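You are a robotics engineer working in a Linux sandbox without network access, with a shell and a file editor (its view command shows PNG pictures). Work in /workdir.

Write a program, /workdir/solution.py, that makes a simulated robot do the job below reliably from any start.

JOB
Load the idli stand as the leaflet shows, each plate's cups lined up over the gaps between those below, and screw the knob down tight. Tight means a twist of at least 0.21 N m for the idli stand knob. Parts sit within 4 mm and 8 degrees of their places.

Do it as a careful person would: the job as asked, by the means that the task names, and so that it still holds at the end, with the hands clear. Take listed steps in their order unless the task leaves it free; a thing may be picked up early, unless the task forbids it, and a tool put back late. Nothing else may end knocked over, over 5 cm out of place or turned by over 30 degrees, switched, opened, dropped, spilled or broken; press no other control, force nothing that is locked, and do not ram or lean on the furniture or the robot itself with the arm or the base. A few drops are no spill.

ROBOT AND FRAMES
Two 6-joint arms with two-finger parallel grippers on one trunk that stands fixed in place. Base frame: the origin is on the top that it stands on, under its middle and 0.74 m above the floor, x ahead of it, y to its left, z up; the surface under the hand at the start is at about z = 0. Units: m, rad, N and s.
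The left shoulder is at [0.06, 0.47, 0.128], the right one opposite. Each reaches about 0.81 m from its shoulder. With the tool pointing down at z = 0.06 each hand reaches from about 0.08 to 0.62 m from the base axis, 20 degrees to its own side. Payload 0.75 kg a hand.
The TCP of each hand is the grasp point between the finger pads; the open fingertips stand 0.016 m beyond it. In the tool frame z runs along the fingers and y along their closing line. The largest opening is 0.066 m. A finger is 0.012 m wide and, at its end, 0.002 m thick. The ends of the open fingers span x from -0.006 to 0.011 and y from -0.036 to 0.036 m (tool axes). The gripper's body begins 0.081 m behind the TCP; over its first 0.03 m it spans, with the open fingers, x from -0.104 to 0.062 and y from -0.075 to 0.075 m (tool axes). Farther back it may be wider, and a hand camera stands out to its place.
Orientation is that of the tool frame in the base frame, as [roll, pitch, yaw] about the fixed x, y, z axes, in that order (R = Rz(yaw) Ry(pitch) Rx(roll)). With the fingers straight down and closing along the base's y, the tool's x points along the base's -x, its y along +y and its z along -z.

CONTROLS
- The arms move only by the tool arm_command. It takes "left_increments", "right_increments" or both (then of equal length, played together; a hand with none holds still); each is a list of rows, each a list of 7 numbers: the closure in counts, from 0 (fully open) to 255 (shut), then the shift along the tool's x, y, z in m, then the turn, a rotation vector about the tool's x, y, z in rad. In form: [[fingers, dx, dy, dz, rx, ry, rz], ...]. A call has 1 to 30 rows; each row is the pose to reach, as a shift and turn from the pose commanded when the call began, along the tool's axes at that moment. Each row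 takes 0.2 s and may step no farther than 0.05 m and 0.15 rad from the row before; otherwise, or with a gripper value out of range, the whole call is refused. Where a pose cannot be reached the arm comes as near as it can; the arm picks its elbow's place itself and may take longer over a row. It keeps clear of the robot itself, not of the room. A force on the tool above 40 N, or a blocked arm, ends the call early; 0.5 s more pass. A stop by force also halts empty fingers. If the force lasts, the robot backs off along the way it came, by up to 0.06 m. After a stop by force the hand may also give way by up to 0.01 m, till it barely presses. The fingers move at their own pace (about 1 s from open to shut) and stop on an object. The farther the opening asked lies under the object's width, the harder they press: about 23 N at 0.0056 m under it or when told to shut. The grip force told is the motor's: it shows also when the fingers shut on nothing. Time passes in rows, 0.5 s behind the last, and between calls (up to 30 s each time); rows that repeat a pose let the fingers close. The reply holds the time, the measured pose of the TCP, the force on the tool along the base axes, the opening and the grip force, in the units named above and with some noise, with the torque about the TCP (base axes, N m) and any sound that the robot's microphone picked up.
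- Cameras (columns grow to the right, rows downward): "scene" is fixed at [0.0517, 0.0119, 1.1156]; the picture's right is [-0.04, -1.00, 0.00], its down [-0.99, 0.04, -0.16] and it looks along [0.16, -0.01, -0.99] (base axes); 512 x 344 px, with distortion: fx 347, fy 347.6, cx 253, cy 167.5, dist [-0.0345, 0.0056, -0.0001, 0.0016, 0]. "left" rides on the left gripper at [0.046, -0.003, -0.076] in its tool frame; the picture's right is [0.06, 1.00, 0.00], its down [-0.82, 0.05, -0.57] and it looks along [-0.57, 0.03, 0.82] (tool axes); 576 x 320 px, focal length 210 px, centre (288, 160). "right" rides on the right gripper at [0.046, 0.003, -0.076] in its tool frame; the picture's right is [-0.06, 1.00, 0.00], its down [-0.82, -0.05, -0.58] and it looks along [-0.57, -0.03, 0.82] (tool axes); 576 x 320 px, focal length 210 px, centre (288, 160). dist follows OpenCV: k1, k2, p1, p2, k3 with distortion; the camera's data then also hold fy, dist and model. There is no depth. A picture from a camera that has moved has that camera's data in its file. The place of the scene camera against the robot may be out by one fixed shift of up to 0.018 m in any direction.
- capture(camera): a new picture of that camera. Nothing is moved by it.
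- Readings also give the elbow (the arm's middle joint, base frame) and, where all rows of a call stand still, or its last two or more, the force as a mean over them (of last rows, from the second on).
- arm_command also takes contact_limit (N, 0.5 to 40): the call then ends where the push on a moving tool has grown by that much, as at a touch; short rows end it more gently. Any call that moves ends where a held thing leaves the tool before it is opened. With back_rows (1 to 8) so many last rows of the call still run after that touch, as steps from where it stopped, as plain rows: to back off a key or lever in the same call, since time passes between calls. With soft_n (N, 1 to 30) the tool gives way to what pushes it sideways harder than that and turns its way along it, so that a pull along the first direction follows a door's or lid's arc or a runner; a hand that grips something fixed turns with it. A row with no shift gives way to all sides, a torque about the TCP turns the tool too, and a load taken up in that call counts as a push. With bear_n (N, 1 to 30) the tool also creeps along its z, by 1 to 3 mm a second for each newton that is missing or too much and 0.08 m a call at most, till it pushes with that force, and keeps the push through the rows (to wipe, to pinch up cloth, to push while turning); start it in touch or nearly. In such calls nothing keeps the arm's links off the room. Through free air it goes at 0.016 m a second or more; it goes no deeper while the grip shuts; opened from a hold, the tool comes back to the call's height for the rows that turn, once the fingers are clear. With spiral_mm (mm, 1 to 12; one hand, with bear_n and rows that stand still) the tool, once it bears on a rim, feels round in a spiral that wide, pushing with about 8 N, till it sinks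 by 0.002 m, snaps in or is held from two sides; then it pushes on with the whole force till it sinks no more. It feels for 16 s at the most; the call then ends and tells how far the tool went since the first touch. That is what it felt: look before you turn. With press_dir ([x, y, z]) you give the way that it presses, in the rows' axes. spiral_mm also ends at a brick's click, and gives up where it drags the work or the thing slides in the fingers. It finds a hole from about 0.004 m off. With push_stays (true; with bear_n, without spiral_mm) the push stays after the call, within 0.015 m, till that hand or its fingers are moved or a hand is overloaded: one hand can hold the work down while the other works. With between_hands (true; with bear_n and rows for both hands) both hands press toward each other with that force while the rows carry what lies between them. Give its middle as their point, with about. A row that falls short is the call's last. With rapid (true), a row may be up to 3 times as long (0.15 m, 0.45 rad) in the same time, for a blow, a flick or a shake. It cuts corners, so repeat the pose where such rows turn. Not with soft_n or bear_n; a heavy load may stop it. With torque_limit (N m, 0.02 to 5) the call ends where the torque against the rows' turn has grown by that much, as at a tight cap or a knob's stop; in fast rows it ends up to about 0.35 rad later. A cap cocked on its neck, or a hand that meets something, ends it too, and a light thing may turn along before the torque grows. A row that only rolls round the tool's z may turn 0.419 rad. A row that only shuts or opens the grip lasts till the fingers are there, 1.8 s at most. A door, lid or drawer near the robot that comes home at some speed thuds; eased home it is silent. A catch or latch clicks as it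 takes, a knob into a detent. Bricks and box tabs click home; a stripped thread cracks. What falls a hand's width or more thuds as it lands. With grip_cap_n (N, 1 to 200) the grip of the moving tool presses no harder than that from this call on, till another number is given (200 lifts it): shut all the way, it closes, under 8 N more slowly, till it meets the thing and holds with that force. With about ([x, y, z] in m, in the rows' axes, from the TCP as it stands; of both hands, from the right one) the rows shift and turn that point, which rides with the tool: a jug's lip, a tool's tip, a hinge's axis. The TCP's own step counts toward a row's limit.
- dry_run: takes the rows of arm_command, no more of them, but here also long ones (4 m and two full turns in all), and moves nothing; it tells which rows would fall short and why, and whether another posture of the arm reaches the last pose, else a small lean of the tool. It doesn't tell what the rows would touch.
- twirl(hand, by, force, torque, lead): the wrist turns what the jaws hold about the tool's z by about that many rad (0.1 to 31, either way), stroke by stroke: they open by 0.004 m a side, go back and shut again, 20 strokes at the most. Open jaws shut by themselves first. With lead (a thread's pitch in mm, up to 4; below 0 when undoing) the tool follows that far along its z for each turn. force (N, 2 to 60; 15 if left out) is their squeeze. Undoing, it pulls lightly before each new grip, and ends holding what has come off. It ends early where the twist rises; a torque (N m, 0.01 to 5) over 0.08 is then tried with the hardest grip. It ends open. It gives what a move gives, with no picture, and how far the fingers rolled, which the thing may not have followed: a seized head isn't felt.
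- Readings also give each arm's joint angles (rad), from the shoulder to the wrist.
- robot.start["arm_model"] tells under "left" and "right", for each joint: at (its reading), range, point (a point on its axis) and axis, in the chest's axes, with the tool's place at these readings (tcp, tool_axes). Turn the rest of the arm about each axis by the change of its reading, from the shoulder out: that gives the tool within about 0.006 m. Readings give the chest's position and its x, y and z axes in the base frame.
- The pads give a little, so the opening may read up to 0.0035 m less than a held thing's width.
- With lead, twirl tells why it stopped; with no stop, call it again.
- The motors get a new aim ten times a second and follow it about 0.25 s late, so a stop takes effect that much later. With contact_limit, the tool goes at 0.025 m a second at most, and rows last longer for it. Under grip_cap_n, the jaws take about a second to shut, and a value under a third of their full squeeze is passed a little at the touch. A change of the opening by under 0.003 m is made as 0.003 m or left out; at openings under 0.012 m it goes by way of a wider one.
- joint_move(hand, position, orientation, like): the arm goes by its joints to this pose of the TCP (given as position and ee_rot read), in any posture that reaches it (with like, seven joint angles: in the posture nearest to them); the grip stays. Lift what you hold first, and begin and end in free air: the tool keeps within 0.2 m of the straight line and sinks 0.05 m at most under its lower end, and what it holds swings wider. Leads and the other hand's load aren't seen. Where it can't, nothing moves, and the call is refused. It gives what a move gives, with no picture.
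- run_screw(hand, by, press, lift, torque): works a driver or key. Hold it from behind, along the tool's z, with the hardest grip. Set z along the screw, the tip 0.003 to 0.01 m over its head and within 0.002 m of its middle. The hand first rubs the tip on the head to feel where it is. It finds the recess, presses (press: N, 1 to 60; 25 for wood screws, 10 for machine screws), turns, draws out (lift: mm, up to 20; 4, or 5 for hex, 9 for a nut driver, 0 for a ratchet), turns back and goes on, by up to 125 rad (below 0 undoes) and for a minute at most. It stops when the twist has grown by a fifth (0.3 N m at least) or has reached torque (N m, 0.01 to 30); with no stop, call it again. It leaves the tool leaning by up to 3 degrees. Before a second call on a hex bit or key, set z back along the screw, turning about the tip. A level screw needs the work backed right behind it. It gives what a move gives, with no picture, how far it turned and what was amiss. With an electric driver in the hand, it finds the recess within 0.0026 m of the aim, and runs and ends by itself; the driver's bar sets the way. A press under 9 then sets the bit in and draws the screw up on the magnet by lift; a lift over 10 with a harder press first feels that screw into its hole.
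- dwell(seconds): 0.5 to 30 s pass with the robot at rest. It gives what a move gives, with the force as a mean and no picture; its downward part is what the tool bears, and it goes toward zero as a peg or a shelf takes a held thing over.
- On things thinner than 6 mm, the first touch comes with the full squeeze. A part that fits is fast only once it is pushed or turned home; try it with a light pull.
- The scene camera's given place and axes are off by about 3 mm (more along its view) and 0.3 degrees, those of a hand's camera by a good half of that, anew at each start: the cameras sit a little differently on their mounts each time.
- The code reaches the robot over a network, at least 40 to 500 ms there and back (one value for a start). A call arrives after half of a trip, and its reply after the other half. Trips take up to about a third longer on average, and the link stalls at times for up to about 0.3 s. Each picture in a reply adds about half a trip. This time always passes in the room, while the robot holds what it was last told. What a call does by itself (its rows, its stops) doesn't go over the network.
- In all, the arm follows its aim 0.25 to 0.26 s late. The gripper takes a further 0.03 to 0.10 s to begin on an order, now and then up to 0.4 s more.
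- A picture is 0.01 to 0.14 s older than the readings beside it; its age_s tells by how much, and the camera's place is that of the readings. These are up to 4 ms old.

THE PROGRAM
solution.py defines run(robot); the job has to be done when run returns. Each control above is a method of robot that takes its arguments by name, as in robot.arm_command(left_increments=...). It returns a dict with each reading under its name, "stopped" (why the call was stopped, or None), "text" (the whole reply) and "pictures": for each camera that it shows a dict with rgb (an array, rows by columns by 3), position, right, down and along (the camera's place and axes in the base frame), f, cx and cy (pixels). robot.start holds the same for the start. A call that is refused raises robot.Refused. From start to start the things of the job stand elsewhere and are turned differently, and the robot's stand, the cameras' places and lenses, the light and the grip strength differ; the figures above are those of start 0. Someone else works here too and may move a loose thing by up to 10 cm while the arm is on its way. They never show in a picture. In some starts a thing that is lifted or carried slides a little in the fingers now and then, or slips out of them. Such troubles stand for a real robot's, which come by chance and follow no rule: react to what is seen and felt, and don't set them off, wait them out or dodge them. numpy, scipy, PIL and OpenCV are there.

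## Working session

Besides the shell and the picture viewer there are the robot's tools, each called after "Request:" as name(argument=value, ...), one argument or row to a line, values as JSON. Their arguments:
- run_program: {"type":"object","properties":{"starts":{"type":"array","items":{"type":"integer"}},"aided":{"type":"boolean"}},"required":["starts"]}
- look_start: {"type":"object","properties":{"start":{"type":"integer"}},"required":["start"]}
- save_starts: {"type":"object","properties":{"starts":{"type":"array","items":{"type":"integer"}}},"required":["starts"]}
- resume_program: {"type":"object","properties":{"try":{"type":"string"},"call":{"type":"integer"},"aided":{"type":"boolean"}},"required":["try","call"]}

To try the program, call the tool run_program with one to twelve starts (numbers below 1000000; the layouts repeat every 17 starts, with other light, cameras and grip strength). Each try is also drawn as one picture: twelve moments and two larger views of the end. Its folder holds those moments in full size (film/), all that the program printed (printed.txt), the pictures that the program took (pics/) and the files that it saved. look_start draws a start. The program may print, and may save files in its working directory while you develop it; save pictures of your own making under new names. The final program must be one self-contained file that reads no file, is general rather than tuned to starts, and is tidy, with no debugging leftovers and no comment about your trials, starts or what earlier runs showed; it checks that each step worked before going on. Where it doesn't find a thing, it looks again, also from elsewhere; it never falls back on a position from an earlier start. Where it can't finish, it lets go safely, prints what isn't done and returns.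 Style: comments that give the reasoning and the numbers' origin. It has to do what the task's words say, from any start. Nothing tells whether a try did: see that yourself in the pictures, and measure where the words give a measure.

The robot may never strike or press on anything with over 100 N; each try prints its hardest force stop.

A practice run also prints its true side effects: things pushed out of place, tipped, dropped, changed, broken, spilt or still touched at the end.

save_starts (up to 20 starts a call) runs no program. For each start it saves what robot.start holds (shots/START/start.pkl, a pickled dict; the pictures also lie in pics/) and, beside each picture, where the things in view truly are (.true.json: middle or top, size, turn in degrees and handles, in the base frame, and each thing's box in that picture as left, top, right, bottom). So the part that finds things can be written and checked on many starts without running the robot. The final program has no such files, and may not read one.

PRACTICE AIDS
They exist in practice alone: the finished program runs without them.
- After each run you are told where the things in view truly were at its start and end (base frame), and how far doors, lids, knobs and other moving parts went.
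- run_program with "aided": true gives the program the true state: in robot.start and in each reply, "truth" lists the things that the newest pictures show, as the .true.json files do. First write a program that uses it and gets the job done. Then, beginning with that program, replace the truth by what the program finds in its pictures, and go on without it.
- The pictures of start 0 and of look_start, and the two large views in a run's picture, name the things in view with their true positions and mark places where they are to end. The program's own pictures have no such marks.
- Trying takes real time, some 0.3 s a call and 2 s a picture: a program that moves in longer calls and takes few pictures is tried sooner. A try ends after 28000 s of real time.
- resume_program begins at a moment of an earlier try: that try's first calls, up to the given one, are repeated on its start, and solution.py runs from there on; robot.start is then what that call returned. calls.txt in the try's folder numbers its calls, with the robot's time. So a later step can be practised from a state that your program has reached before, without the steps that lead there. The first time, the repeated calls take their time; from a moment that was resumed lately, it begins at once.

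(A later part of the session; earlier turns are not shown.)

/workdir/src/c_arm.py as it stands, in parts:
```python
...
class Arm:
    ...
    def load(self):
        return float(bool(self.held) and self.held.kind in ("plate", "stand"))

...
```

```bash
cd /workdir && cat src/g_job.py
```

```text
# ------------------------------------------------------------------ the job
class Job(Scene):
    ROOMY, FAIR, NARROW = 0.7, 0.5, 0.3     # grades of merit
    # Farther than this from the shoulder, an upright hand over the rod has the arm nearly straight.
    KNOB_REACH = 0.505
    # Offsets tried if a bore misses the rod. The chamfers take up 2.3 mm, so these leave no gap.
    SEARCH = [np.zeros(3), *(2.5 * MM * unit(np.arange(6) * 60 * DEG)), *(5 * MM * unit(np.arange(10) * 36 * DEG))]
    ROLL = 2.4     # the knob is turned between this and its negative; the wrist's stops are at 3.05
    # The stand alone slips round at under 0.2 N m. This push adds half as much again, and the pads still hold it.
    PRESS = 7.0
    # 0.21 N m is asked for. The fingers and the stand give way at about 0.33.
    TWIST, LEAST_TWIST, WRIST_FRICTION = 0.26, 0.24, 0.035

    def __init__(self, robot):
        super().__init__(robot)
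        self.tight = False

    # ---- choosing
    def gap_yaw(self, level):
        """The yaw that puts a plate's cups over the gaps below. The lowest plate is set square to the robot."""
        return self.world.yaw(self.stack[level - 2]) + QUARTER / 2 if level > 1 else 0.0

    def best_seat(self, arm, level, grip):
        """Merit and axes of the best way to hold a part on its seat, given its pose in the tool frame."""
        room, kind = self.room(), ORDER[level]
        yaws = self.gap_yaw(level) + np.arange(4) * QUARTER if kind == "plate" else np.arange(24) * 15 * DEG
        seats = [frame(self.rod + UP * SEATS[level], turn(UP * yaw)) for yaw in yaws]
        return max(((room.merit(arm.chain, seat @ inverse(grip), kind), seat[:3, :3]) for seat in seats),
                   key=lambda option: option[0])

    def best_way(self, thing, pose, room, leans=(LEAN,), arms=None, level=None):
        """The best way to put a hand round a thing at `pose`; with `level`, such that it can go on to that seat."""
        ways = []
        for arm in arms or self.arms:
            for lean in leans:
                onward = 1.0 if level is None else None
                for k in range(48):
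                    # A plate's hub is narrowest 22.5 degrees from the cups. Held otherwise, it may turn in the fingers.
                    heading = yaw_of(pose) + (k + 3) * 7.5 * DEG
                    tool = grasp(thing.kind, pose[:3, 3], heading, lean)
                    merit = room.merit(arm.chain, tool, thing.kind)
                    if merit > 0:
                        if onward is None or thing.kind == "plate" and level is not None:
                            onward = self.best_seat(arm, level, inverse(tool) @ pose)[0]
                        merit = 0.9 * min(merit, onward) + 0.1 * min(max(merit, onward), 2 * min(merit, onward))
                        merit *= 0.6 if thing.kind == "plate" and k % 6 else 1.0
                    ways.append(Way(merit, arm, heading, lean))
        return max(ways, key=lambda way: way.merit)

    def turns(self):
        """The loose parts with their levels, in order. Those nearest to the stand go first, while there is room."""
        waiting = {kind: self.loose(kind) for kind in ORDER}
        return [(waiting[kind].pop(0), level) for level, kind in enumerate(ORDER)
                if level >= len(self.stack) and waiting[kind]]

    def way_to_seat(self, thing, level, pose=None):
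        """The best way to take a part when its turn has come."""
        room = self.room(level, [thing] + [other for other, earlier in self.turns() if earlier < level])
        pose = self.world.pose(thing) if pose is None else pose
        return self.best_way(thing, pose, room, [LEAN * (thing.kind != "knob")], level=level)

    def free_spot(self, thing, level, arm, lean):
        """The nearest free spot where this hand can leave the thing, and from where it can be taken in its turn."""
        room, place = self.room(len(self.stack), [thing]), self.world.place(thing)
        spots = np.array([[x, y, 0] for x in np.arange(0.09, 0.43, 0.03) for y in np.arange(-0.36, 0.37, 0.03)])
        spots = spots[(room.free_radius(spots) > RADIUS[thing.kind] + 0.025)
                      & (np.linalg.norm(spots - self.rod, axis=1) > 0.19)]
        for spot in spots[np.argsort(np.linalg.norm(spots - place, axis=1))]:
            way = self.best_way(thing, frame(spot), room, [lean], [arm])
            if way.merit > self.ROOMY and self.way_to_seat(thing, level, frame(spot)).merit > self.FAIR:
                return spot, way.heading
        return None

    def knob_reach(self, places):
        return np.min([np.linalg.norm((places - arm.chain.shoulder)[..., :2], axis=-1) for arm in self.arms], axis=0)

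    def spot_for_stand(self):
        """Where the stand had best be for screwing the knob on: within 36 mm of its place, unless that won't do."""
        shifts = np.arange(0, 0.14, 4 * MM)[:, None, None] * unit(np.arange(36) * 10 * DEG)
        spots = self.rod + shifts.reshape(-1, 3)
        moved, reach = np.linalg.norm(spots - self.rod, axis=1), self.knob_reach(spots) - self.KNOB_REACH
        cost = np.maximum(reach, 0) + 10 * np.maximum(reach - 0.018, 0) + 0.1 * moved + 2 * np.maximum(moved - 0.036, 0)
        blocked = self.room().free_radius(spots) < RADIUS["plate" if self.plates() else "stand"] + 8 * MM
        for thing in self.loose():
            # A plate on the stand must not reach far over one on the table, and the hand needs room at a small part.
            apart = np.linalg.norm(spots - self.world.place(thing), axis=1)
            blocked |= apart < 0.16 * (thing.kind == "plate")
            cost += 0.4 * np.maximum(0.11 - apart, 0)
        return spots[np.argmin(cost + (blocked & (moved > 0)))]

    # ---- handling
    def close_on(self, thing, way):
        world, arm, kind = self.world, way.arm, thing.kind

        def above(rise):
            return grasp(kind, world.place(thing) + UP * rise, way.heading, way.lean)

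        self.hand_over(arm)
        arm.opening = Arm.FULL_OPENING
        arm.move(aloft(above(0)), polar=True)
        arm.move(above(0.045))
        self.confirm(arm, thing)
        arm.opening = GRIP_WIDTH[kind] + PLAY
        arm.settle(above(0.022), 2 * MM, 3 * MM)
        arm.step(above(0.012))
        self.confirm(arm, thing)
        arm.step(above(0.006))
        arm.step(above(0.0025))
        if not arm.settle(above(0), 1.2 * MM):
            raise Mishap(f"the fingers did not get round the {kind}")
        arm.fingers(0.0)
        if not arm.fits(kind):
            raise Mishap(f"the fingers did not close on the {kind}")

    def take(self, thing, way):
        self.close_on(thing, way)
        way.arm.held, way.arm.grip = thing, inverse(way.arm.camera) @ self.world.pose(thing)

    def lift(self, arm):
        tool = shifted(arm.tool, UP * 0.012)
        arm.step(tool)
        # It must rise clear of the plates on the stand.
        away = (arm.part[:3, 3] - self.rod) * [1, 1, 0]
        need = (RADIUS["plate"] + RADIUS[arm.held.kind] + 0.025) * bool(self.plates())
        tool = shifted(tool, away * max(need / np.linalg.norm(away) - 1, 0) + UP * 0.02)
        arm.move(tool)
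        self.check_grip(arm)
        arm.rise()

    def check_grip(self, arm):
        """Makes sure that the part is still held, and finds how it lies in the fingers now."""
        if not arm.fits(arm.held.kind):
            raise Mishap(f"the {arm.held.kind} is no longer in the fingers")
        view, _ = self.look(arm)
        support, grip = refit(view, arm.held, arm.grip, inverse(arm.camera) @ arm.tool)
        if support < 0.35:     # a held part shows 0.5 to 0.9 of its outline
            raise Mishap(f"the {arm.held.kind} does not lie as it should in the fingers")
        arm.grip = grip

    def let_go(self, arm):
        """Opens the fingers and raises them just over the thing."""
        kind, arm.held = arm.held.kind, None
        arm.fingers(GRIP_WIDTH[kind] + PLAY)
        arm.move(shifted(arm.tool, UP * 0.025))
        arm.fingers(Arm.FULL_OPENING)

    def lower(self, arm, spot, heading):
        """Stands the held thing on the table, level however it lies in the fingers."""
        def at(height):
            turned = heading - heading_of(arm.holding(frame()))
            return arm.holding(frame(spot + UP * height, turn(UP * turned)))

        if arm.held is not self.stand:
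            arm.move(aloft(at(0)), polar=True)
            arm.move(at(0.03))
            self.check_grip(arm)
            arm.step(at(0.015))
        for height in (8 * MM, 3 * MM):
            arm.step(at(height))
        arm.settle(at(0), 3 * MM, tries=3)

    def set_down(self, arm, spot, heading):
        thing = arm.held
        self.lower(arm, spot, heading)
        self.world.put(thing, [*arm.part[:2, 3], 0, yaw_of(arm.part)], [2 * MM, 2 * MM, 0.1 * MM, 0.05])
        self.let_go(arm)
        self.confirm(arm, thing)
        arm.rise()

    def move_aside(self, thing, level, least):
        """Takes a small part to where the hand will get at it, by a way with more merit than `least`, if any."""
        room, pose = self.room(len(self.stack), [thing]), self.world.pose(thing)
        ways = [self.best_way(thing, pose, room, [LEAN, FAR_LEAN], [arm]) for arm in self.arms]
        for way in sorted(ways, key=lambda way: -way.merit):
            goal = way.merit > least and self.free_spot(thing, level, way.arm, way.lean)
            if goal:
                self.take(thing, way)
                self.lift(way.arm)
                self.set_down(way.arm, *goal)
                return True
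        return False

    def shift_stand(self, spot):
        way = self.best_way(self.stand, frame(self.rod), self.room())
        arm = way.arm
        self.take(self.stand, way)
        arm.step(shifted(arm.tool, UP * 8 * MM))
        self.lower(arm, spot, way.heading)
        self.stand_moved(arm.part[:3, 3] - self.rod)
        self.let_go(arm)
        self.inspect(arm, self.marker)

    def inspect(self, arm, thing):
        """From a hand that is over the stand: looks, backs off and looks again. The thing must show."""
        seen = self.look(arm)[1]
        arm.rise()
        arm.move(drawn_back(arm.tool, 0.08))
        if thing not in seen + self.look(arm)[1]:
            raise Mishap(f"the {thing.kind} is not seen on the stand")

    def sink(self, arm, poses):
        """Goes down through the poses. Tells whether the hand got to the last."""
        for pose in poses:
            for _ in range(3):
                arm.step(pose)
                if (arm.tool - pose)[2, 3] < 1.5 * MM:
                    break
            else:
                return False
        return True

    def on_rod(self, arm):
        """A function that gives the tool pose for the held part at a height on the rod, turned as it is to end."""
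        merit, axes = self.best_seat(arm, len(self.stack), inverse(arm.tool) @ arm.part)
        if merit <= 0:
            raise Mishap(f"the {arm.held.kind} has slid too far in the fingers")
        return lambda height: arm.holding(frame(self.rod + UP * height, axes))

    def thread(self, arm):
        """Brings the held part's bore onto the rod. Returns `on_rod`'s function, with the offset that did it."""
        kind, centred, aside = arm.held.kind, self.on_rod(arm), self.SEARCH[0]
        over = HEIGHT["stand"] - HUB_FROM * (kind == "plate")     # where the bore meets the rod's tip

        def at(height):
            return shifted(centred(height), aside)

        arm.move(drawn_back(aloft(at(over + 16 * MM)), 0.11), polar=True)
        self.check_grip(arm)
        self.watch_stand(arm)
        arm.move(aloft(at(over + 16 * MM)))
        arm.step(at(over + 14 * MM))
        for aside in self.SEARCH:
            self.check_grip(arm)
            arm.step(at(over + 9 * MM))
            arm.step(at(over + 5 * MM))
            self.check_grip(arm)
            arm.settle(at(over + 3 * MM), along=1.5 * MM)
            depths = (0, 2 * MM, COUNTERBORE - MM) if kind == "knob" else (0, 3 * MM, 7 * MM)
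            if self.sink(arm, [at(over - depth) for depth in depths]):
                arm.held.mounted = True
                return at
            arm.move(at(over + 12 * MM))
        raise Mishap(f"the {kind} did not find the rod")

    def seat(self, arm, at):
        """Guides a threaded part down to its seat and leaves it there."""
        thing, level = arm.held, len(self.stack)
        # At the lowest seat the hand's housing would meet the rod's tip, so that spacer drops the last bit.
        housing = carry(at(SEATS[level]), HOUSING)
        end = SEATS[level] + max(HEIGHT["stand"] - housing[:, 2].min(), 0.5 * MM)
        heights = np.arange(arm.part[2, 3] - 8 * MM, end + 7 * MM, -14 * MM)
        if not self.sink(arm, (at(height) for height in (*heights, end + 4 * MM))):
            raise Mishap(f"the {thing.kind} did not go down the rod")
        self.check_grip(arm)
        if not self.sink(arm, [at(end + 2 * MM), at(end)]):
            raise Mishap(f"the {thing.kind} did not reach its seat")
        self.stacked(thing, yaw_of(arm.part))
        self.let_go(arm)
        self.inspect(arm, thing)

    def stacked(self, thing, yaw):
        height = HEIGHT["stand"] - COUNTERBORE if thing.kind == "knob" else SEATS[len(self.stack)]
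        self.world.loosen([self.stand] + self.stack, [1.5 * MM, 1.5 * MM, 0, 0.01])
        self.world.put(thing, [*self.rod[:2], height, yaw], [0.4 * MM, 0.4 * MM, 0.7 * MM, 0.04], self.stand)
        ([self.stand] + self.stack)[-1].covered = self.stand.covered = height + HEIGHT[thing.kind]
        self.stack.append(thing)
        thing.mounted = True

    def turn_plate(self):
        """Lifts the top plate just off its seat and puts it back with its cups over the gaps."""
        plate = self.stack.pop()
        way = self.best_way(plate, self.world.pose(plate), self.room(without=[plate]), level=len(self.stack))
        self.stack.append(plate)
        self.take(plate, way)
        self.stack.pop()
        way.arm.step(shifted(way.arm.tool, UP * 5 * MM))
        self.seat(way.arm, self.on_rod(way.arm))

    def sight_rod(self, arm):
        """Looks at the stand from the posture in which the hand will come with a plate that hides it."""
        self.hand_over(arm)
        heading = np.arctan2(*(self.rod - arm.chain.shoulder)[1::-1])
        arm.move(drawn_back(aloft(grasp("spacer", self.rod, heading, LEAN)), 0.08), polar=True)
        self.confirm(arm, self.marker)

    # ---- the knob
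    def follow_stand(self, arm):
        """Turning the knob walks the stand by a millimetre or two. Returns the angle that it has turned clockwise."""
        yaw = self.world.yaw(self.marker)
        self.world.loosen([self.stand] + self.stack, [2 * MM, 2 * MM, 0, 0.05])
        self.world.loosen(self.stack[-1:], [0, 0, 0.5 * MM, 0])
        self.confirm(arm, self.marker)
        return yaw - self.world.yaw(self.marker)

    def stroke(self, arm):
        """Turns the gripped knob as far as the wrist goes or till it resists, and lets go. Returns the twist felt."""
        twists = [0.0, 0.0]
        arm.press(self.PRESS)
        while arm.rolled < self.ROLL - 0.05 and np.mean(twists[-2:]) < self.TWIST:
            # Once the knob bears on the collar, its twist grows by 0.04 N m in a tenth of a radian.
            bearing = twists[-1] > 0.08
            arm.roll(min(0.1 if bearing else 0.4, self.ROLL - arm.rolled))
            twists.append(arm.twist - self.WRIST_FRICTION)
            # More turning is no use once the stand goes round too or the knob works out of the fingers.
            if not arm.fits("knob") or bearing and self.follow_stand(arm) > 2.5 * DEG:
                break
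        arm.press(-self.PRESS)
        arm.fingers(GRIP_WIDTH["knob"] + 1.3 * PLAY)
        self.follow_stand(arm)
        return np.convolve(twists, [0.5, 0.5]).max()     # two readings together, for their noise of 0.02 N m

    def screw_down(self, arm):
        """With the fingers shut on the knob: runs it down stroke by stroke, and tightens it."""
        knob, world = self.stack[-1], self.world
        for _ in range(16):     # it takes 8 strokes: the pitch is 1.25 mm
            twist = self.stroke(arm)
            seated = world.place(knob)[2] < SEATS[-1] + 2.5 * MM
            if twist > self.LEAST_TWIST:
                break
            # Back by whole eighths of a turn, at which the knob's flats meet the pads again.
            arm.roll(-np.pi / 4 * int((arm.rolled + self.ROLL) / (np.pi / 4)), 0.4)
            self.confirm(arm, knob)
            tool = grasp("knob", self.rod + UP * world.place(knob)[2], heading_of(arm.tool), 0.0)
            # The last step goes down, so that the joints' friction takes nothing from the push.
            arm.step(shifted(tool, UP * 3 * MM))
            arm.settle(tool, along=1.5 * MM, tries=4)
            arm.fingers(0.0)
            if not arm.fits("knob"):
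                raise Mishap("the fingers did not close on the knob")
        else:
            raise Mishap("the knob did not get tight")
        if not seated:
            raise Mishap("the knob binds above the collar")
        self.tight = True
        arm.fingers(Arm.FULL_OPENING)
        arm.rise()

    # ---- the whole
    def advance(self):
        """Does the next thing that needs doing."""
        level, world = len(self.stack), self.world
        if not self.surveyed or any(thing.misses > 2 for thing in self.loose()):
            return self.survey()
        if level == len(ORDER):
            way = self.best_way(self.stack[-1], world.pose(self.stack[-1]), self.room(), [0.0])
            self.close_on(self.stack[-1], way)
            return self.screw_down(way.arm)
        if level > 2 and ORDER[level - 1] == "plate":
            # Half the 8 degrees allowed: the rest is for the measurement and the tightening.
            if abs(wrap(world.yaw(self.stack[-1]) - self.gap_yaw(level - 1), QUARTER)) > 4 * DEG:
                return self.turn_plate()
        if level < 9 and self.knob_reach(self.rod) > self.KNOB_REACH + 0.012:
            spot = self.spot_for_stand()
            if np.linalg.norm(spot - self.rod) > 8 * MM:
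                return self.shift_stand(spot)
        for thing, its_level in self.turns():
            merit = 1 if thing.kind == "plate" else self.way_to_seat(thing, its_level).merit
            if merit < self.FAIR and self.move_aside(thing, its_level, max(merit + 0.2, 0)):
                return
        options = [(self.way_to_seat(thing, level), thing) for thing in self.loose(ORDER[level])]
        if not options:
            raise Mishap(f"no {ORDER[level]} was found")
        way, thing = max(options, key=lambda option: min(option[0].merit, self.NARROW))
        if way.merit <= 0:
            raise Mishap(f"no {thing.kind} can be reached")
        arm = way.arm
        if thing.kind == "plate":
            self.sight_rod(arm)
        self.take(thing, way)
        self.lift(arm)
        at = self.thread(arm)
        if thing.kind == "knob":
            self.stacked(thing, 0.0)
            arm.held = None
            return self.screw_down(arm)
        self.seat(arm, at)

    def recover(self):
        """Empties the hands without harm and gets them clear, so that everything can be looked for again."""
        self.surveyed = False
        for arm in self.arms:
            thing = arm.held
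            if thing and thing.mounted:
                self.stacked(thing, yaw_of(arm.part))
            elif thing and thing is not self.stand and arm.fits(thing.kind):
                arm.rise()
                goal = self.free_spot(thing, len(self.stack), arm, LEAN * (thing.kind != "knob"))
                if goal:
                    self.set_down(arm, *goal)
            arm.held = None
            arm.fingers(max(arm.opening, min(arm.width + PLAY, Arm.FULL_OPENING)))
            arm.rise()

    def work(self):
        setbacks, shaken = 0, False
        while not self.tight and setbacks < 8:
            try:
                if shaken:
                    self.recover()
                    shaken = False
                self.advance()
            except Mishap as mishap:
                print(f"Trying again: {mishap}.")
                setbacks, shaken = setbacks + 1, True
        self.hand_over()
```

```bash
cd /workdir && cat dev/wrap.py dev/build.sh dev/sum.sh dev/ed.py dev/ov.py dev/crop.py dev/tr.py dev/tq.py dev/x2.py
```

```text
# ======================================================================== development wrapper
import pickle, time, traceback, os
np.set_printoptions(precision=2, suppress=True, linewidth=220)
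KIND={'idli stand':'stand','plate spacer':'spacer','filled idli plate':'plate','locking collar':'collar','idli stand knob':'knob'}
LOG=open('trace.txt','w'); REC=[]; ST={'n':0,'pic':0,'t':0,'truth':[],'mis':[]}
def L(*a): print(f"[{ST['n']} {ST['t']:.0f}]",*a,file=LOG,flush=True)
class Proxy:
    def __init__(s,r): s.r=r; s.start=r.start; s.Refused=r.Refused; REC.append(('start',{},r.start))
    def __getattr__(s,name):
        def call(**kw):
            ST['n']+=1
            try: out=getattr(s.r,name)(**kw)
            except s.r.Refused as e:
                L('REFUSED',name,e); REC.append((name,kw,str(e))); raise
            ST['t']=out.get('time',ST['t'])
            if out.get('truth'): ST['truth']=out['truth']
            o=dict(out)
            if o.get('pictures'): o['pictures']={c:{**p,'rgb':cv2.imencode('.png',p['rgb'])[1]} for c,p in o['pictures'].items()}
            REC.append((name,kw,o))
            extra=[l for l in out.get('text','').split('\n') if not l.startswith(('left','right','chest','time','stops so far'))]
            if name!='capture' and any(extra): L('TEXT',name,extra)
            return out
        return call
def hook(cls,name,after=None,before=None):
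    f=getattr(cls,name)
    def g(*a,**k):
        if before: before(*a,**k)
        r=f(*a,**k)
        if after: after(r,*a,**k)
        return r
    setattr(cls,name,g)
def F(arm): return np.array(arm.reply[arm.side+'_contact_force'])
def TR(kind,near=None):
    T=[t for t in ST['truth'] if KIND.get(t['name'])==kind]
    if not T: return ''
    t=min(T,key=lambda t:np.linalg.norm(np.array(t['centre'])-near)) if near is not None else T[0]
    return f"<{kind} {t['centre'][:2]} z{t['foot_top_z'][0]} y{t['yaw']} t{t['tilt']}>"
def HT(arm): return TR(arm.held.kind,arm.part[:3,3]+UP*HEIGHT[arm.held.kind]/2) if arm.held else ''
def _step(r,arm,tool): t=arm.tool; L('  step',arm.side[0],'z %.1f'%(tool[2,3]*1e3),'miss',(t-tool)[:3,3]*1e3,turn_vector(t[:3,:3]@tool[:3,:3].T)/DEG,'F',F(arm),'w %.1f'%(arm.width*1e3),HT(arm))
hook(Arm,'step',_step)
hook(Arm,'move',lambda r,arm,*t,**k: L(' move',arm.side[0],t[-1][:3,3]*1e3,'miss',(arm.tool-t[-1])[:3,3]*1e3,'q',arm.chain.joints(arm.read),HT(arm)))
hook(Arm,'fingers',lambda r,arm,o: L(' fingers',arm.side[0],'%.3f'%o,'w %.1f'%(arm.width*1e3),'f',arm.reply[arm.side+'_finger_force']))
def _roll(ok,arm,angle,*a,**k):
    r=arm.reply; s=arm.side; rod=ST['job'].rod
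    T=sorted([t for t in ST['truth'] if np.hypot(t['centre'][0]-rod[0],t['centre'][1]-rod[1])<.03 and t['name']!='plate spacer'],key=lambda t:t['foot_top_z'][0])
    L(' roll %.2f'%angle,ok,(arm.tool[:3,3]*1e3).round(1),F(arm),'T',r[s+'_ft_torque'][2],'w',r[s+'_width'],'q5',r[s+'_joint angles'][-1],'aim %.3f'%arm.chain.joints(arm.aim)[5],' | '.join(f"{KIND[t['name']][:2]} {t['centre'][:2] if t['name']=='idli stand' else t['foot_top_z'][0]} y{t['yaw']:.0f}"+(f" t{t['tilt']}" if t['tilt'] else '') for t in T))
hook(Arm,'roll',_roll)
def overlay(view,rgb,cs,label,sc=1.5):
    im=cv2.resize(rgb[:,:,::-1],None,fx=sc,fy=sc,interpolation=cv2.INTER_CUBIC)
    for c,col in cs:
        if len(c.rows):
            for u in c.lay(np.zeros(6))[0]: cv2.circle(im,tuple(int(x) for x in np.round(((u+.5)*sc-.5)*8)),5,col,-1,cv2.LINE_AA,3)
    im=np.ascontiguousarray(im[::-1,::-1]); cv2.putText(im,label,(5,18),0,.6,(0,255,255),2); return im
_vi=View.__init__
def _view(s,picture,*a,**k): _vi(s,picture,*a,**k); s.rgb=picture['rgb']; s.n=ST['n']; ST['view']=s
View.__init__=_view
os.makedirs('ov',exist_ok=True)
_obs=World.observe
def obs(W,view,things):
    job=ST['job']; t0=W.true(view.side,view.read,view.load)[0]; P0=[W.place(t) for t in things]
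    seen,miss=_obs(W,view,things)
    if not hasattr(view,'ov'):
        t1=W.true(view.side,view.read,view.load)[0]; cam=W.camera(view)
        def nm(t):
            c=Contour(view,t,inverse(cam)@W.pose(t))
            if len(c.rows): align([c],np.eye(6)*1e-12)
            d=np.linalg.norm(W.place(t)-P0[things.index(t)])*1e3
            return t.kind[:2]+'*'*t.mounted+'%.0f'%(c.support*100)+('(%.1f)'%d if d>0.7 else '')
        L(' look' if W is job.world else ' watch',view.side[0],'dtool',(t1-t0)[:3,3]*1e3,'seen',' '.join(map(nm,seen)),'missed',' '.join(map(nm,miss)))
        view.ov=[(Contour(view,t,inverse(cam)@W.pose(t)),(0,255,0) if t in seen else (0,0,255)) for t in seen+miss]
        cv2.imwrite(f'ov/{view.n:04d}.jpg',overlay(view,view.rgb,view.ov,f'{view.n} {view.side} L{len(job.stack)}'))
    return seen,miss
World.observe=obs
_cg=Job.check_grip
def cg(job,arm,*a,**k):
    g0=arm.grip; n0=ST['n']
    try: return _cg(job,arm,*a,**k)
    finally:
        if arm.held and ST['n']>n0:
            view=ST['view']; c=Contour(view,arm.held,arm.grip); d=inverse(g0)@arm.grip
            align([c],np.eye(6)*1e-12); inh=inverse(arm.tool)@arm.camera@arm.grip
            L(' grip',arm.held.kind,'d',d[:3,3]*1e3,turn_vector(d[:3,:3])/DEG,'support %.2f n %d'%(c.support,len(c.rows)),'in tool',inh[:3,3]*1e3,'axis',inh[:3,2],'w %.1f'%(arm.width*1e3),'tilt %.1f'%(np.arccos(min(arm.part[2,2],1))/DEG),HT(arm))
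            cv2.imwrite(f'ov/{view.n:04d}.jpg',overlay(view,view.rgb,getattr(view,'ov',[])+[(c,(255,0,255))],f'{view.n} {arm.side} L{len(job.stack)} grip'))
Job.check_grip=cg
def state(job):
    W=job.world
    L('STATE',' | '.join(f"{t.kind}{'*'*(t in job.stack)} {(W.place(t)*1e3).round(1)} {W.yaw(t)/DEG%90:.1f}" for t in W.things))
    if ST['truth']: L('TRUTH',' | '.join(f"{KIND[t['name']]} {t['centre'][:2]} {t['foot_top_z'][0]} y{t['yaw']%90} t{t['tilt']}" for t in ST['truth'] if t['name'] in KIND))
def save(job,tag):
    rs=[a.robot for a in job.arms]
    for a in job.arms: a.robot=None; a.reply={k:v for k,v in a.reply.items() if k!='pictures'}
    pickle.dump(({k:v for k,v in job.__dict__.items() if k not in('world','arms','parked','stand','stack')},
        {k:v for k,v in job.world.__dict__.items() if k not in('chains','things')},{s:c.__dict__ for s,c in job.world.chains.items()},[t.__dict__ for t in job.world.things],
        [{**{k:v for k,v in a.__dict__.items() if k not in('world','chain','held')},'held':job.world.things.index(a.held) if a.held else None} for a in job.arms],
        [job.arms.index(a) for a in job.parked],job.world.things.index(job.stand) if job.stand else None,[job.world.things.index(t) for t in job.stack]),open(f'state_{ST["n"]:04d}_{tag}.pkl','wb'))
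    for a,r in zip(job.arms,rs): a.robot=r
def restore(robot,blob):
    J,Wd,C,T,A,P,S,K=pickle.loads(blob)
    def mk(cls,d): o=cls.__new__(cls); o.__dict__.update(d); return o
    W=mk(World,Wd); W.chains={s:mk(Chain,d) for s,d in C.items()}; W.things=[mk(Thing,{**Thing(d['kind'],0).__dict__,**d}) for d in T]
    job=mk(Job,J); job.world=W; job.arms=[mk(Arm,{**d,'robot':robot,'world':W,'chain':W.chains[d['side']],'held':None if d['held'] is None else W.things[d['held']]}) for d in A]
    job.parked=[job.arms[k] for k in P]; job.stand=None if S is None else W.things[S]; job.stack=[W.things[k] for k in K]; ST['job']=job
    return job
hook(Scene,'__init__',None,lambda job,r: ST.update(job=job))
for n in ('survey','seat','shift_stand','set_down'): hook(Job,n,lambda r,job,*a,**k: state(job),lambda job,*a,n=n,**k: L(n.upper(),len(job.stack),*([a[0]*1e3] if n=='shift_stand' else [a[1]*1e3] if n=='set_down' else [])))
hook(Job,'thread',None,lambda job,*a: L('THREAD',len(job.stack)))
hook(Job,'screw_down',lambda r,job,*a,**k: state(job),lambda job,*a: (L('SCREW'),save(job,'screw')))
hook(Job,'advance',None,lambda job,*a: save(job,'advance') if len(job.stack) in(9,) or not job.surveyed and job.stand else None)
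hook(Job,'close_on',None,lambda job,thing,way,*a,**k: L('TAKE',len(job.stack),way.arm.side,thing.kind,job.world.place(thing)*1e3,'heading %.0f lean %.0f merit %.2f'%(wrap(way.heading)/DEG,way.lean/DEG,way.merit)))
hook(Job,'stroke',lambda r,job,arm: L('STROKE twist %.3f knob'%r,job.world.place(job.stack[-1])*1e3,'yaw %.1f'%(job.world.yaw(job.marker)/DEG)))
hook(Job,'recover',None,lambda job: (L('RECOVER'),state(job),save(job,'recover')))
hook(Mishap,'__init__',lambda r,s,*a: (L('MISHAP',*a),ST['mis'].append(f"{ST['n']}:{a[0][:60]}")))
_run=globals().get('run') or (lambda robot: Job(robot).work())
def run(robot):
    t0=time.time()
    try: _run(Proxy(robot))
    except SystemExit: pass
    except Exception: L(traceback.format_exc()); print(traceback.format_exc()[-300:])
    L('END real %.0f cpu %.0f'%(time.time()-t0,time.process_time())); pickle.dump(REC,open('rec.pkl','wb'))
    print('calls',ST['n'],'t',ST['t'],'level',len(ST['job'].stack),'tight',ST['job'].tight)
#!/bin/bash
# build.sh [extra files...]: dev build; build.sh final: clean build
cd /workdir
if [ "$1" = final ]; then cat src/[0a-y]_*.py > solution.py; else cat src/[0a-y]_*.py "$@" dev/wrap.py > solution.py; fi
python -m py_compile solution.py && wc -l solution.py
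#!/bin/bash
# summary of runs with this prefix
for d in /workdir/runs/$1*; do echo "== $(basename $d)"; grep -h "MISHAP\|SHIFT_STAND\|SET_DOWN\|SURVEY\|REFUSED\|Error\|END\|TEXT" $d/trace.txt | cut -c1-${2:-150}; grep -h STROKE $d/trace.txt | awk '{printf "%s ", $5} END{print $0}'; done
def sub(name,a,b):
    import glob
    path=glob.glob(f'/workdir/src/{name}*')[0]
    s=open(path).read(); assert s.count(a)==1,(path,s.count(a),a); open(path,'w').write(s.replace(a,b))
def between(name,a,b,new):
    import glob
    path=glob.glob(f'/workdir/src/{name}*')[0]
    s=open(path).read(); i=s.index(a); j=s.index(b,i) if b else len(s); open(path,'w').write(s[:i]+new+s[j:])
import sys,glob,cv2,numpy as np
# ov.py RUN ncols n1 n2 lo-hi ...
run=glob.glob(f'/workdir/runs/{sys.argv[1]}*')[0]; nc=int(sys.argv[2]); W=set()
for a in sys.argv[3:]:
    p=list(map(int,a.split('-'))); W|=set(range(p[0],p[-1]+1))
fs=[f for f in sorted(glob.glob(f'{run}/ov/*.jpg')) if int(f[-8:-4]) in W]
ims=[cv2.imread(f) for f in fs]; sc=min(1,1600/nc/ims[0].shape[1])
ims=[cv2.resize(i,None,fx=sc,fy=sc,interpolation=cv2.INTER_AREA) for i in ims]
while len(ims)%nc: ims.append(ims[0]*0)
cv2.imwrite('/workdir/v/a.png',np.vstack([np.hstack(ims[i:i+nc]) for i in range(0,len(ims),nc)])); print(len(fs))
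import pickle,sys,glob,cv2,numpy as np
# crop.py RUN x0 y0 x1 y1 scale n...   (raw picture coordinates; shown upside up)
R=pickle.load(open(glob.glob(f'/workdir/runs/{sys.argv[1]}*/rec.pkl')[0],'rb'))
x0,y0,x1,y1,sc=map(int,sys.argv[2:7]); ims=[]
for n in sys.argv[7:]:
    p=list(R[int(n)][2]['pictures'].values())[0]; im=cv2.imdecode(p['rgb'],1)[::-1,::-1,::-1][y0:y1,x0:x1]
    im=(255*(im/255.)**.7).astype(np.uint8)
    im=cv2.resize(im,None,fx=sc,fy=sc,interpolation=cv2.INTER_CUBIC); cv2.putText(im,n,(5,18),0,.6,(0,255,255),2); ims.append(im)
nc=max(1,1600//ims[0].shape[1]); nc=min(nc,len(ims))
while len(ims)%nc: ims.append(ims[0]*0)
cv2.imwrite('/workdir/v/a.png',np.vstack([np.hstack(ims[i:i+nc]) for i in range(0,len(ims),nc)]))
import pickle,sys
R=pickle.load(open(f'/workdir/runs/{sys.argv[1]}/rec.pkl','rb'))
lo,hi=int(sys.argv[2]),int(sys.argv[3])
for n in range(lo,hi+1):
    name,kw,o=R[n]
    if isinstance(o,str): print(n,name,o); continue
    T=[t for t in o.get('truth',[]) if abs(t['centre'][0]-float(sys.argv[4]))<.02 and abs(t['centre'][1]-float(sys.argv[5]))<.02]
    print(n,name,' | '.join(f"{t['name'].split()[-1]} {t['centre']} y{t['yaw']} t{t['tilt']}" for t in T))
import pickle,sys,glob
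exec(''.join(open(f).read() for f in sorted(glob.glob('/workdir/src/[a-c]_*.py'))))
R=pickle.load(open(glob.glob(f'runs/{sys.argv[1]}*/rec.pkl')[0],'rb'))
for n in range(int(sys.argv[2]),int(sys.argv[3])+1):
    name,kw,o=R[n]
    if name!='arm_command': continue
    s='left' if 'left_increments' in kw else 'right'
    if abs(kw[s+'_increments'][-1][6])<.05: continue
    rd=read_pose(o,s); T=np.array(o[s+'_ft_torque']); t={x['name']:x['yaw'] for x in o.get('truth',[])}
    print(n,'%.2f'%kw[s+'_increments'][-1][6],'Tz %.2f'%T[2],'along %.3f'%(-T@rd[:3,2]),'w',o[s+'_width'],'f',o[s+'_finger_force'],'rel',(t.get('idli stand knob',0)-t.get('idli stand',0))%360,'st',t.get('idli stand'))

def run(robot):
    job=restore(robot,open('/workdir/runs/015_start5/state_0476_advance.pkl','rb').read())
    job.work()
```

```bash
cd /workdir && grep -n "^\[4[0-3][0-9] " runs/022_start1/trace.txt | cut -c1-260 | tail -50; ls runs/022_start1 runs/022_start1/film
```

```text
472:[400 604]   step r z 149.2 miss [-1.01 -0.01 -2.45] [-0.59  0.51  0.01] F [-2.7 -0.9  7.9] w 19.2 <plate [0.303, -0.028] z0.099 y0.0 t8>
473:[401 605]   step r z 135.2 miss [-0.96 -0.22 -4.  ] [-0.15  0.24  0.08] F [-2.2  0.5  6.2] w 19.2 <plate [0.303, -0.028] z0.085 y0.0 t7>
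474:[402 606]   step r z 119.4 miss [-0.21  0.11 -0.22] [-0.13 -0.    0.18] F [-2.8 -0.2  6.9] w 19.2 <plate [0.304, -0.028] z0.073 y0.0 t7>
475:[403 606]  look r dtool [0. 0. 0.] seen  missed st20
476:[403 606]  grip plate d [-2.82  1.05  0.72] [ 2.71  6.62 -0.04] support 0.56 n 171 in tool [20.36  0.68 26.29] axis [-0.67 -0.01 -0.74] w 19.2 tilt 7.3 <plate [0.304, -0.028] z0.073 y0.0 t7>
477:[404 608]   step r z 116.7 miss [ 0.35 -0.99 -0.73] [ 0.12 -0.16 -0.23] F [ 7.5 14.9 -3.3] w 19.2 <plate [0.305, -0.027] z0.083 y0.0 t0>
478:[405 610]   step r z 114.7 miss [ 0.16 -0.74 -1.07] [ 0.09  0.09 -0.27] F [-4.6 -4.   4.4] w 19.2 <plate [0.305, -0.027] z0.081 y0.0 t0>
479:[406 612]  fingers r 0.034 w 34.2 f 0.0
480:[407 613]  move r [305.68 -30.22 138.51] miss [-1.01 -0.8  -2.81] q [ 1.    0.33  1.68  0.28  0.43 -0.35] 
481:[408 615]  fingers r 0.066 w 66.0 f 0.0
482:[409 615]  look r dtool [-0.    0.04 -0.05] seen pl70 st80(2.2) pl*63(2.4) missed 
483:[410 617]  move r [304.22 -30.9  225.  ] miss [-0.22 -2.01 -2.17] q [ 1.    0.24  1.5   0.19  0.72 -0.25] 
484:[411 619]  move r [ 272.84 -106.58  222.83] miss [-0.65  2.2   1.91] q [ 0.97 -0.01  1.78  0.25  0.69 -0.32] 
485:[412 619]  look r dtool [-0.01 -0.01  0.03] seen co89 st80 pl*67 missed 
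486:[412 619] STATE plate* [305.6 -26.1  49.3] 45.4 | plate [328.8 360.5  -0. ] 26.1 | plate* [305.6 -26.4  81.3] 89.6 | plate* [305.2 -26.3  17.2] 0.1 | stand [305.4 -26.3   0.1] 89.9 | knob [118.1 -86.3   0. ] 89.7 | collar [251.  168.8  -0.1] 0.0 | spacer* 
487:[412 619] TRUTH stand [0.304, -0.027] 0.0 y84.0 t0 | spacer [0.083, 0.046] 0.0 y63.0 t0 | plate [0.304, -0.026] 0.049 y45.0 t0 | spacer [0.304, -0.027] 0.012 y47.0 t0 | plate [0.304, -0.026] 0.017 y0.0 t0 | spacer [0.304, -0.026] 0.044 y75.0 t0 | plate [0.
488:[412 619] TAKE 6 left spacer [83.86 45.39 -0.01] heading -128 lean 32 merit 0.97
489:[413 624]  move r [ 220. -370.  270.] miss [-1.44 -1.94  5.68] q [ 0.46 -0.42  1.76  0.11  1.74 -0.84] 
490:[414 630]  move l [ 85.15  47.07 225.  ] miss [-0.15  0.1  -0.78] q [-1.35  0.17  1.53 -0.41  1.1   1.04] 
491:[415 633]  move l [85.15 47.07 65.03] miss [ 1.37 -1.6   0.55] q [-1.34  0.37  1.85 -0.65  0.66  1.4 ] 
492:[416 633]  look l dtool [-0.14  0.19 -0.09] seen sp87 missed 
493:[417 635]   step l z 42.0 miss [0.67 0.06 1.8 ] [-0.38 -0.01  0.08] F [ 0.5 -2.5  6.6] w 33.0 
494:[418 636]   step l z 32.0 miss [ 0.97 -0.41  1.92] [-0.2  -0.07  0.02] F [-0.1 -3.2  6.2] w 33.0 
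495:[419 636]  look l dtool [0.05 0.06 0.01] seen sp92 missed 
496:[420 638]   step l z 26.0 miss [ 0.94  0.08 -1.13] [-0.23 -0.09  0.09] F [ 0.5 -1.4  6.1] w 33.0 
497:[421 639]   step l z 22.5 miss [ 0.83  1.31 -2.26] [0.24 0.02 0.03] F [-0.4  2.7  5.5] w 33.0 
498:[422 640]   step l z 20.0 miss [ 1.13  0.73 -0.08] [ 0.26 -0.05  0.06] F [0.6 1.8 5.6] w 33.0 
499:[423 642]   step l z 20.0 miss [ 0.44  0.51 -0.89] [ 0.26 -0.05  0.07] F [0.3 3.8 5.6] w 33.0 
500:[424 643]  fingers l 0.000 w 17.7 f 20.6
501:[425 644]   step l z 31.5 miss [-0.68  0.78 -1.47] [ 0.34 -0.16 -0.28] F [  0.8   0.7 -10.6] w 17.7 <spacer [0.082, 0.047] z0.011 y63.0 t0>
502:[426 646]  move l [85.74 46.61 51.45] miss [ 0.31  2.5  -3.  ] q [-1.34  0.4   1.88 -0.7   0.63  1.47] <spacer [0.083, 0.049] z0.029 y64.0 t0>
503:[427 646]  look l dtool [0. 0. 0.] seen  missed 
504:[427 646]  grip spacer d [ 1.29 -3.17 -0.12] [0.42 0.32 0.  ] support 0.85 n 60 in tool [ 7.    2.39 18.73] axis [-0.53  0.01 -0.85] w 17.7 tilt 0.7 <spacer [0.083, 0.049] z0.029 y64.0 t0>
505:[428 648] TEXT arm_command ['stopped in row 7 (left hand): the held thing left the tool; the commanded pose is now the measured one']
506:[429 649] MISHAP the left arm stopped: stopped in row 7 (left hand): the held thing left the tool; the commanded pose is now the measured one
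507:[429 649] RECOVER
508:[429 649] STATE plate* [305.6 -26.1  49.3] 45.4 | plate [328.7 360.5  -0. ] 26.1 | plate* [305.6 -26.3  81.3] 89.6 | plate* [305.2 -26.2  17.1] 0.1 | stand [305.4 -26.3   0.1] 89.9 | knob [118.1 -86.3   0. ] 89.7 | collar [251.  168.8  -0.1] 0.0 | spacer* 
509:[429 649] TRUTH stand [0.304, -0.027] 0.0 y84.0 t0 | spacer [0.057, -0.007] -0.004 y2.0 t90 | plate [0.304, -0.026] 0.049 y45.0 t0 | spacer [0.304, -0.027] 0.012 y47.0 t0 | plate [0.304, -0.026] 0.017 y0.0 t0 | spacer [0.304, -0.026] 0.044 y75.0 t0 | plate
510:[430 651]  fingers l 0.014 w 13.9 f 0.2
511:[431 652]  move l [ 86.58  51.7  225.  ] miss [-0.    1.35 -0.82] q [-1.34  0.16  1.54 -0.41  1.12  1.05] 
512:[432 654]  fingers r 0.066 w 66.0 f 0.1
513:[432 654] SURVEY 6
514:[433 660]  move l [220. 370. 270.] miss [-1.81  1.19  3.2 ] q [-0.54 -0.42  1.78 -0.    1.68  0.79] 
515:[434 664]  move l [200. 420. 300.] miss [-4.04  1.8   2.45] q [-0.39 -0.49  1.72  0.06  1.87 -0.02] 
516:[435 664]  look l dtool [0. 0. 0.] seen  missed 
517:[436 668]  move l [300. 420. 300.] miss [-0.14  0.43 -0.1 ] q [-0.19  0.04  1.36 -0.01  2.06 -0.18] 
518:[437 668]  look l dtool [0.01 0.02 0.08] seen pl89 missed 
519:[438 672]  move l [300. 200. 300.] miss [0.48 1.4  0.01] q [-0.79  0.44  0.85 -0.11  2.14 -0.5 ] 
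520:[439 672]  look l dtool [ 0.03  0.01 -0.06] seen pl80 missed 
runs/022_start1:
calls.txt
film
film.png
ov
pics
printed.txt
rec.pkl
solution.py
state_0429_recover.pkl
state_0432_advance.pkl
state_0488_recover.pkl
state_0490_advance.pkl
state_0546_recover.pkl
state_0548_advance.pkl
state_0604_recover.pkl
state_0606_advance.pkl
state_0662_recover.pkl
state_0664_advance.pkl
state_0720_recover.pkl
state_0722_advance.pkl
state_0778_recover.pkl
state_0780_advance.pkl
trace.txt

runs/022_start1/film:
00_0s.png
01_58s.png
02_101s.png
03_172s.png
04_272s.png
05_379s.png
06_583s.png
07_767s.png
08_951s.png
09_1175s.png
10_1386s.png
11_1702s.png
```

```bash
cd /workdir && python - <<'E'
import pickle
R=pickle.load(open('runs/022_start1/rec.pkl','rb'))
for n in (427,428,429,430,431,445,446,447,448,449,450):
    name,kw,o=R[n]
    print(n,name,[ (t['centre'],t['foot_top_z'],t['yaw'],t['tilt'],t.get('size')) for t in o.get('truth',[]) if t['name']=='plate spacer' and t['centre'][0]<.2])
print(R[428][2]['text'])
print(R[428][2]['truth'][0].keys())
E
grep "TRUTH" runs/022_start1/trace.txt | tail -1 | cut -c1-200; sed -n '520,580p' runs/022_start1/trace.txt | cut -c1-200
```

```text
427 capture [([0.083, 0.049, 0.037], [0.029, 0.046], 64.0, 0, [0.019, 0.019, 0.017])]
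428 arm_command [([0.057, -0.007, 0.009], [-0.004, 0.021], 2.0, 90, [0.019, 0.019, 0.017])]
429 joint_move [([0.057, -0.007, 0.009], [-0.004, 0.021], 2.0, 90, [0.019, 0.019, 0.017])]
430 arm_command [([0.057, -0.007, 0.009], [-0.004, 0.021], 2.0, 90, [0.019, 0.019, 0.017])]
431 arm_command [([0.057, -0.007, 0.009], [-0.004, 0.021], 2.0, 90, [0.019, 0.019, 0.017])]
445 capture [([0.057, -0.007, 0.009], [-0.004, 0.021], 2.0, 90, [0.019, 0.019, 0.017])]
446 arm_command [([0.057, -0.007, 0.009], [-0.004, 0.021], 2.0, 90, [0.019, 0.019, 0.017])]
447 arm_command [([0.057, -0.007, 0.009], [-0.004, 0.021], 2.0, 90, [0.019, 0.019, 0.017])]
448 capture [([0.057, -0.007, 0.009], [-0.004, 0.021], 2.0, 90, [0.019, 0.019, 0.017])]
449 arm_command [([0.057, -0.007, 0.009], [-0.004, 0.021], 2.0, 90, [0.019, 0.019, 0.017])]
450 capture [([0.057, -0.007, 0.009], [-0.004, 0.021], 2.0, 90, [0.019, 0.019, 0.017])]
time: 648.4
left_position: [0.0839, 0.0512, 0.1602]
left_ee_rot: [3.093, 0.516, 0.86]
left_contact_force: [-2.6, 0.2, -0.1]
left_ft_torque: [-0.22, -0.2, 0.15]
left_width: 0.0
left_finger_force: 16.2
left_joint angles: [1.337, 0.009, 0.0, 1.88, 0.473, 0.948, -1.152]
left_elbow: [0.0741, 0.4089, 0.4269]
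right_position: [0.211, -0.372, 0.2788]
right_ee_rot: [3.119, 0.122, -1.82]
right_contact_force: [-0.3, 2.2, 1.9]
right_ft_torque: [-0.06, -0.11, -0.07]
right_width: 0.066
right_finger_force: 0.1
right_joint angles: [0.457, -0.618, 0.0, 1.953, 0.108, 1.744, -0.843]
right_elbow: [-0.0521, -0.525, 0.4071]
left joints allow a turn about the tool's z of: [1.92, -4.189]
chest position: [-0.0002, -0.0001, 0.1279]
chest axes: [[1.0, 0.0, 0.0], [0.0, 1.0, 0.0], [0.0, 0.0, 1.0]]
stopped in row 7 (left hand): the held thing left the tool; the commanded pose is now the measured one
dict_keys(['name', 'centre', 'size', 'yaw', 'tilt', 'foot_top_z'])
[836 1693] TRUTH stand [0.304, -0.027] 0.0 y84.0 t0 | spacer [0.057, -0.007] -0.004 y2.0 t90 | plate [0.304, -0.026] 0.049 y45.0 t0 | spacer [0.304, -0.027] 0.012 y47.0 t0 | plate [0.304, -0.026] 0.01
[439 672]  look l dtool [ 0.03  0.01 -0.06] seen pl80 missed 
[440 675]  move l [200. 200. 300.] miss [ 0.85 -0.65  1.35] q [-1.13  0.03  1.33  0.06  1.75 -0.23] 
[441 675]  look l dtool [ 0.05 -0.12  0.04] seen pl89 st100 pl*92 missed 
[442 679]  move l [150. 200. 280.] miss [ 0.2  -0.72  0.83] q [-1.33  0.12  1.32  0.12  1.93  0.28] 
[443 679]  look l dtool [-0.07  0.05 -0.03] seen pl*89 missed 
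[444 683]  move l [250. 250. 260.] miss [-0.64  0.55  3.42] q [-0.91 -0.21  1.7   0.08  1.36 -0.1 ] 
[445 683]  look l dtool [ 0.01 -0.03  0.  ] seen pl88 pl*98 missed 
[446 686]  move l [220. 370. 270.] miss [-1.78  1.47  6.09] q [-0.53 -0.42  1.78 -0.01  1.68  0.79] 
[447 690]  move r [ 200. -420.  300.] miss [-3.15 -1.64  2.06] q [ 0.32 -0.48  1.69  0.04  1.93 -0.03] 
[448 690]  look r dtool [0. 0. 0.] seen  missed 
[449 694]  move r [ 300. -420.  300.] miss [ 0.25 -0.84 -1.45] q [0.14 0.06 1.33 0.11 2.13 0.16] 
[450 694]  look r dtool [0. 0. 0.] seen  missed 
[451 698]  move r [ 300. -200.  300.] miss [ 1.73 -1.28 -4.  ] q [0.74 0.45 0.84 0.21 2.19 0.46] 
[452 698]  look r dtool [0. 0. 0.] seen  missed 
[453 701]  move r [ 200. -200.  300.] miss [ 2.35 -0.71  0.54] q [1.06 0.03 1.31 0.05 1.82 0.19] 
[454 701]  look r dtool [-0.01 -0.04  0.08] seen st67 pl*56 missed 
[455 704]  move r [ 150. -200.  280.] miss [ 1.22  0.14 -0.18] q [ 1.27  0.12  1.31 -0.03  1.99 -0.33] 
[456 704]  look r dtool [ 0.01 -0.04  0.13] seen pl*53 missed 
[457 709]  move r [ 250. -250.  260.] miss [ 1.18 -1.14  2.62] q [ 0.84 -0.2   1.68  0.03  1.42  0.05] 
[458 709]  look r dtool [-0.    0.02 -0.01] seen pl*75 missed 
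[459 717]  move r [ 220. -370.  270.] miss [-0.85 -0.45  2.41] q [ 0.47 -0.41  1.76  0.11  1.74 -0.83] 
[460 723]  move l [280. 520. 250.] miss [ 0.8  -1.53  1.43] q [ 0.22 -0.04  1.59  0.01  1.9  -0.11] 
[461 723]  look l dtool [ 0.04  0.18 -0.05] seen pl80 missed 
[462 728]  move l [360. 300. 250.] miss [0.37 0.37 0.76] q [-0.49  0.36  1.14 -0.06  1.96 -0.32] 
[463 728]  look l dtool [ 0.01 -0.04  0.07] seen co100 pl77 missed 
[464 732]  move l [380. 140. 250.] miss [ 0.19 -0.39 -0.83] q [-0.84  0.64  0.68  0.09  1.88  0.41] 
[465 732]  look l dtool [ 0.07 -0.02  0.03] seen pl*94 missed 
[466 737]  move l [240. 140. 250.] miss [ 0.42 -1.63  0.44] q [-1.19  0.29  1.2   0.22  1.69  1.21] 
[467 737]  look l dtool [0.01 0.05 0.02] seen kn94 co100 missed 
[468 744]  move l [120. 140. 250.] miss [ 1.15 -1.05  0.77] q [-1.36  0.21  1.31 -0.05  1.74 -0.65] 
[469 744]  look l dtool [-0.05 -0.11 -0.04] seen pl82 st92 pl*92 missed 
[470 751]  move l [140. 280. 250.] miss [-0.37  0.09  3.98] q [-1.49 -0.23  1.76  0.35  1.76  1.01] 
[471 751]  look l dtool [-0.02  0.05 -0.03] seen co91 missed 
[472 754]  move l [280. 300. 250.] miss [-1.82 -0.51  0.4 ] q [-0.8  -0.16  1.68  0.2   1.49  2.2 ] 
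[473 754]  look l dtool [ 0.06 -0.    0.11] seen pl80 missed 
[474 760]  move l [220. 370. 270.] miss [-3.76  1.18  2.77] q [-0.54 -0.43  1.79 -0.01  1.68  0.78] 
[475 767]  move r [ 280. -520.  250.] miss [ 1.23  0.51 -0.3 ] q [-0.27 -0.01  1.57  0.08  1.96  0.08] 
[476 767]  look r dtool [0. 0. 0.] seen  missed 
[477 771]  move r [ 360. -300.  250.] miss [ 0.64 -0.89 -1.72] q [0.43 0.38 1.11 0.15 2.02 0.29] 
[478 771]  look r dtool [0. 0. 0.] seen  missed 
[479 776]  move r [ 380. -140.  250.] miss [ 2.84  0.8  -3.02] q [ 0.79  0.66  0.64  0.01  1.94 -0.44] 
[480 776]  look r dtool [-0.12  0.01  0.01] seen kn86 pl*78 missed 
[481 781]  move r [ 240. -140.  250.] miss [ 0.71  1.22 -1.36] q [ 1.13  0.3   1.18 -0.11  1.75 -1.24] 
[482 781]  look r dtool [ 0.09  0.12 -0.02] seen kn100 pl*65 missed 
[483 788]  move r [ 120. -140.  250.] miss [ 0.26  1.86 -0.33] q [1.31 0.21 1.29 0.15 1.81 0.62] 
[484 788]  look r dtool [ 0.06 -0.06  0.01] seen kn67 co100 st92 pl*42 missed 
[485 794]  move r [ 140. -280.  250.] miss [ 0.97 -0.56  1.83] q [ 1.42 -0.23  1.74 -0.25  1.82 -1.06] 
[486 794]  look r dtool [-0.01 -0.01 -0.  ] seen kn89 missed 
[487 798]  move r [ 280. -300.  250.] miss [-0.09  1.63  0.42] q [ 0.73 -0.14  1.65 -0.09  1.55 -2.23] 
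[488 798]  look r dtool [-0.05 -0.07 -0.02] seen pl*79 missed 
[488 798] STATE plate* [305.8 -26.2  49.3] 45.4 | plate* [305.9 -26.4  81.5] 89.7 | plate* [305.4 -26.3  17.2] 0.1 | stand [305.6 -26.3   0.1] 89.9 | spacer* [305.2 -26.   76.1] 60.1 | spacer* [305.5 
[488 798] TRUTH stand [0.304, -0.027] 0.0 y84.0 t0 | spacer [0.057, -0.007] -0.004 y2.0 t90 | plate [0.304, -0.026] 0.049 y45.0 t0 | spacer [0.304, -0.027] 0.012 y47.0 t0 | plate [0.304, -0.026] 0.017
[488 798] MISHAP no spacer was found
[488 798] RECOVER
[488 798] STATE plate* [305.8 -26.2  49.3] 45.4 | plate* [305.9 -26.4  81.5] 89.7 | plate* [305.4 -26.3  17.2] 0.1 | stand [305.6 -26.3   0.1] 89.9 | spacer* [305.2 -26.   76.1] 60.1 | spacer* [305.5 
[488 798] TRUTH stand [0.304, -0.027] 0.0 y84.0 t0 | spacer [0.057, -0.007] -0.004 y2.0 t90 | plate [0.304, -0.026] 0.049 y45.0 t0 | spacer [0.304, -0.027] 0.012 y47.0 t0 | plate [0.304, -0.026] 0.017
[489 802]  fingers l 0.066 w 66.0 f 0.1
[490 804]  fingers r 0.066 w 66.0 f 0.0
[490 804] SURVEY 6
[491 810]  move r [ 220. -370.  270.] miss [-1.3   0.34  2.44] q [ 0.47 -0.4   1.76  0.11  1.74 -0.84] 
[492 814]  move l [200. 420. 300.] miss [-2.9   1.68  3.73] q [-0.39 -0.49  1.71  0.06  1.87 -0.01] 
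```

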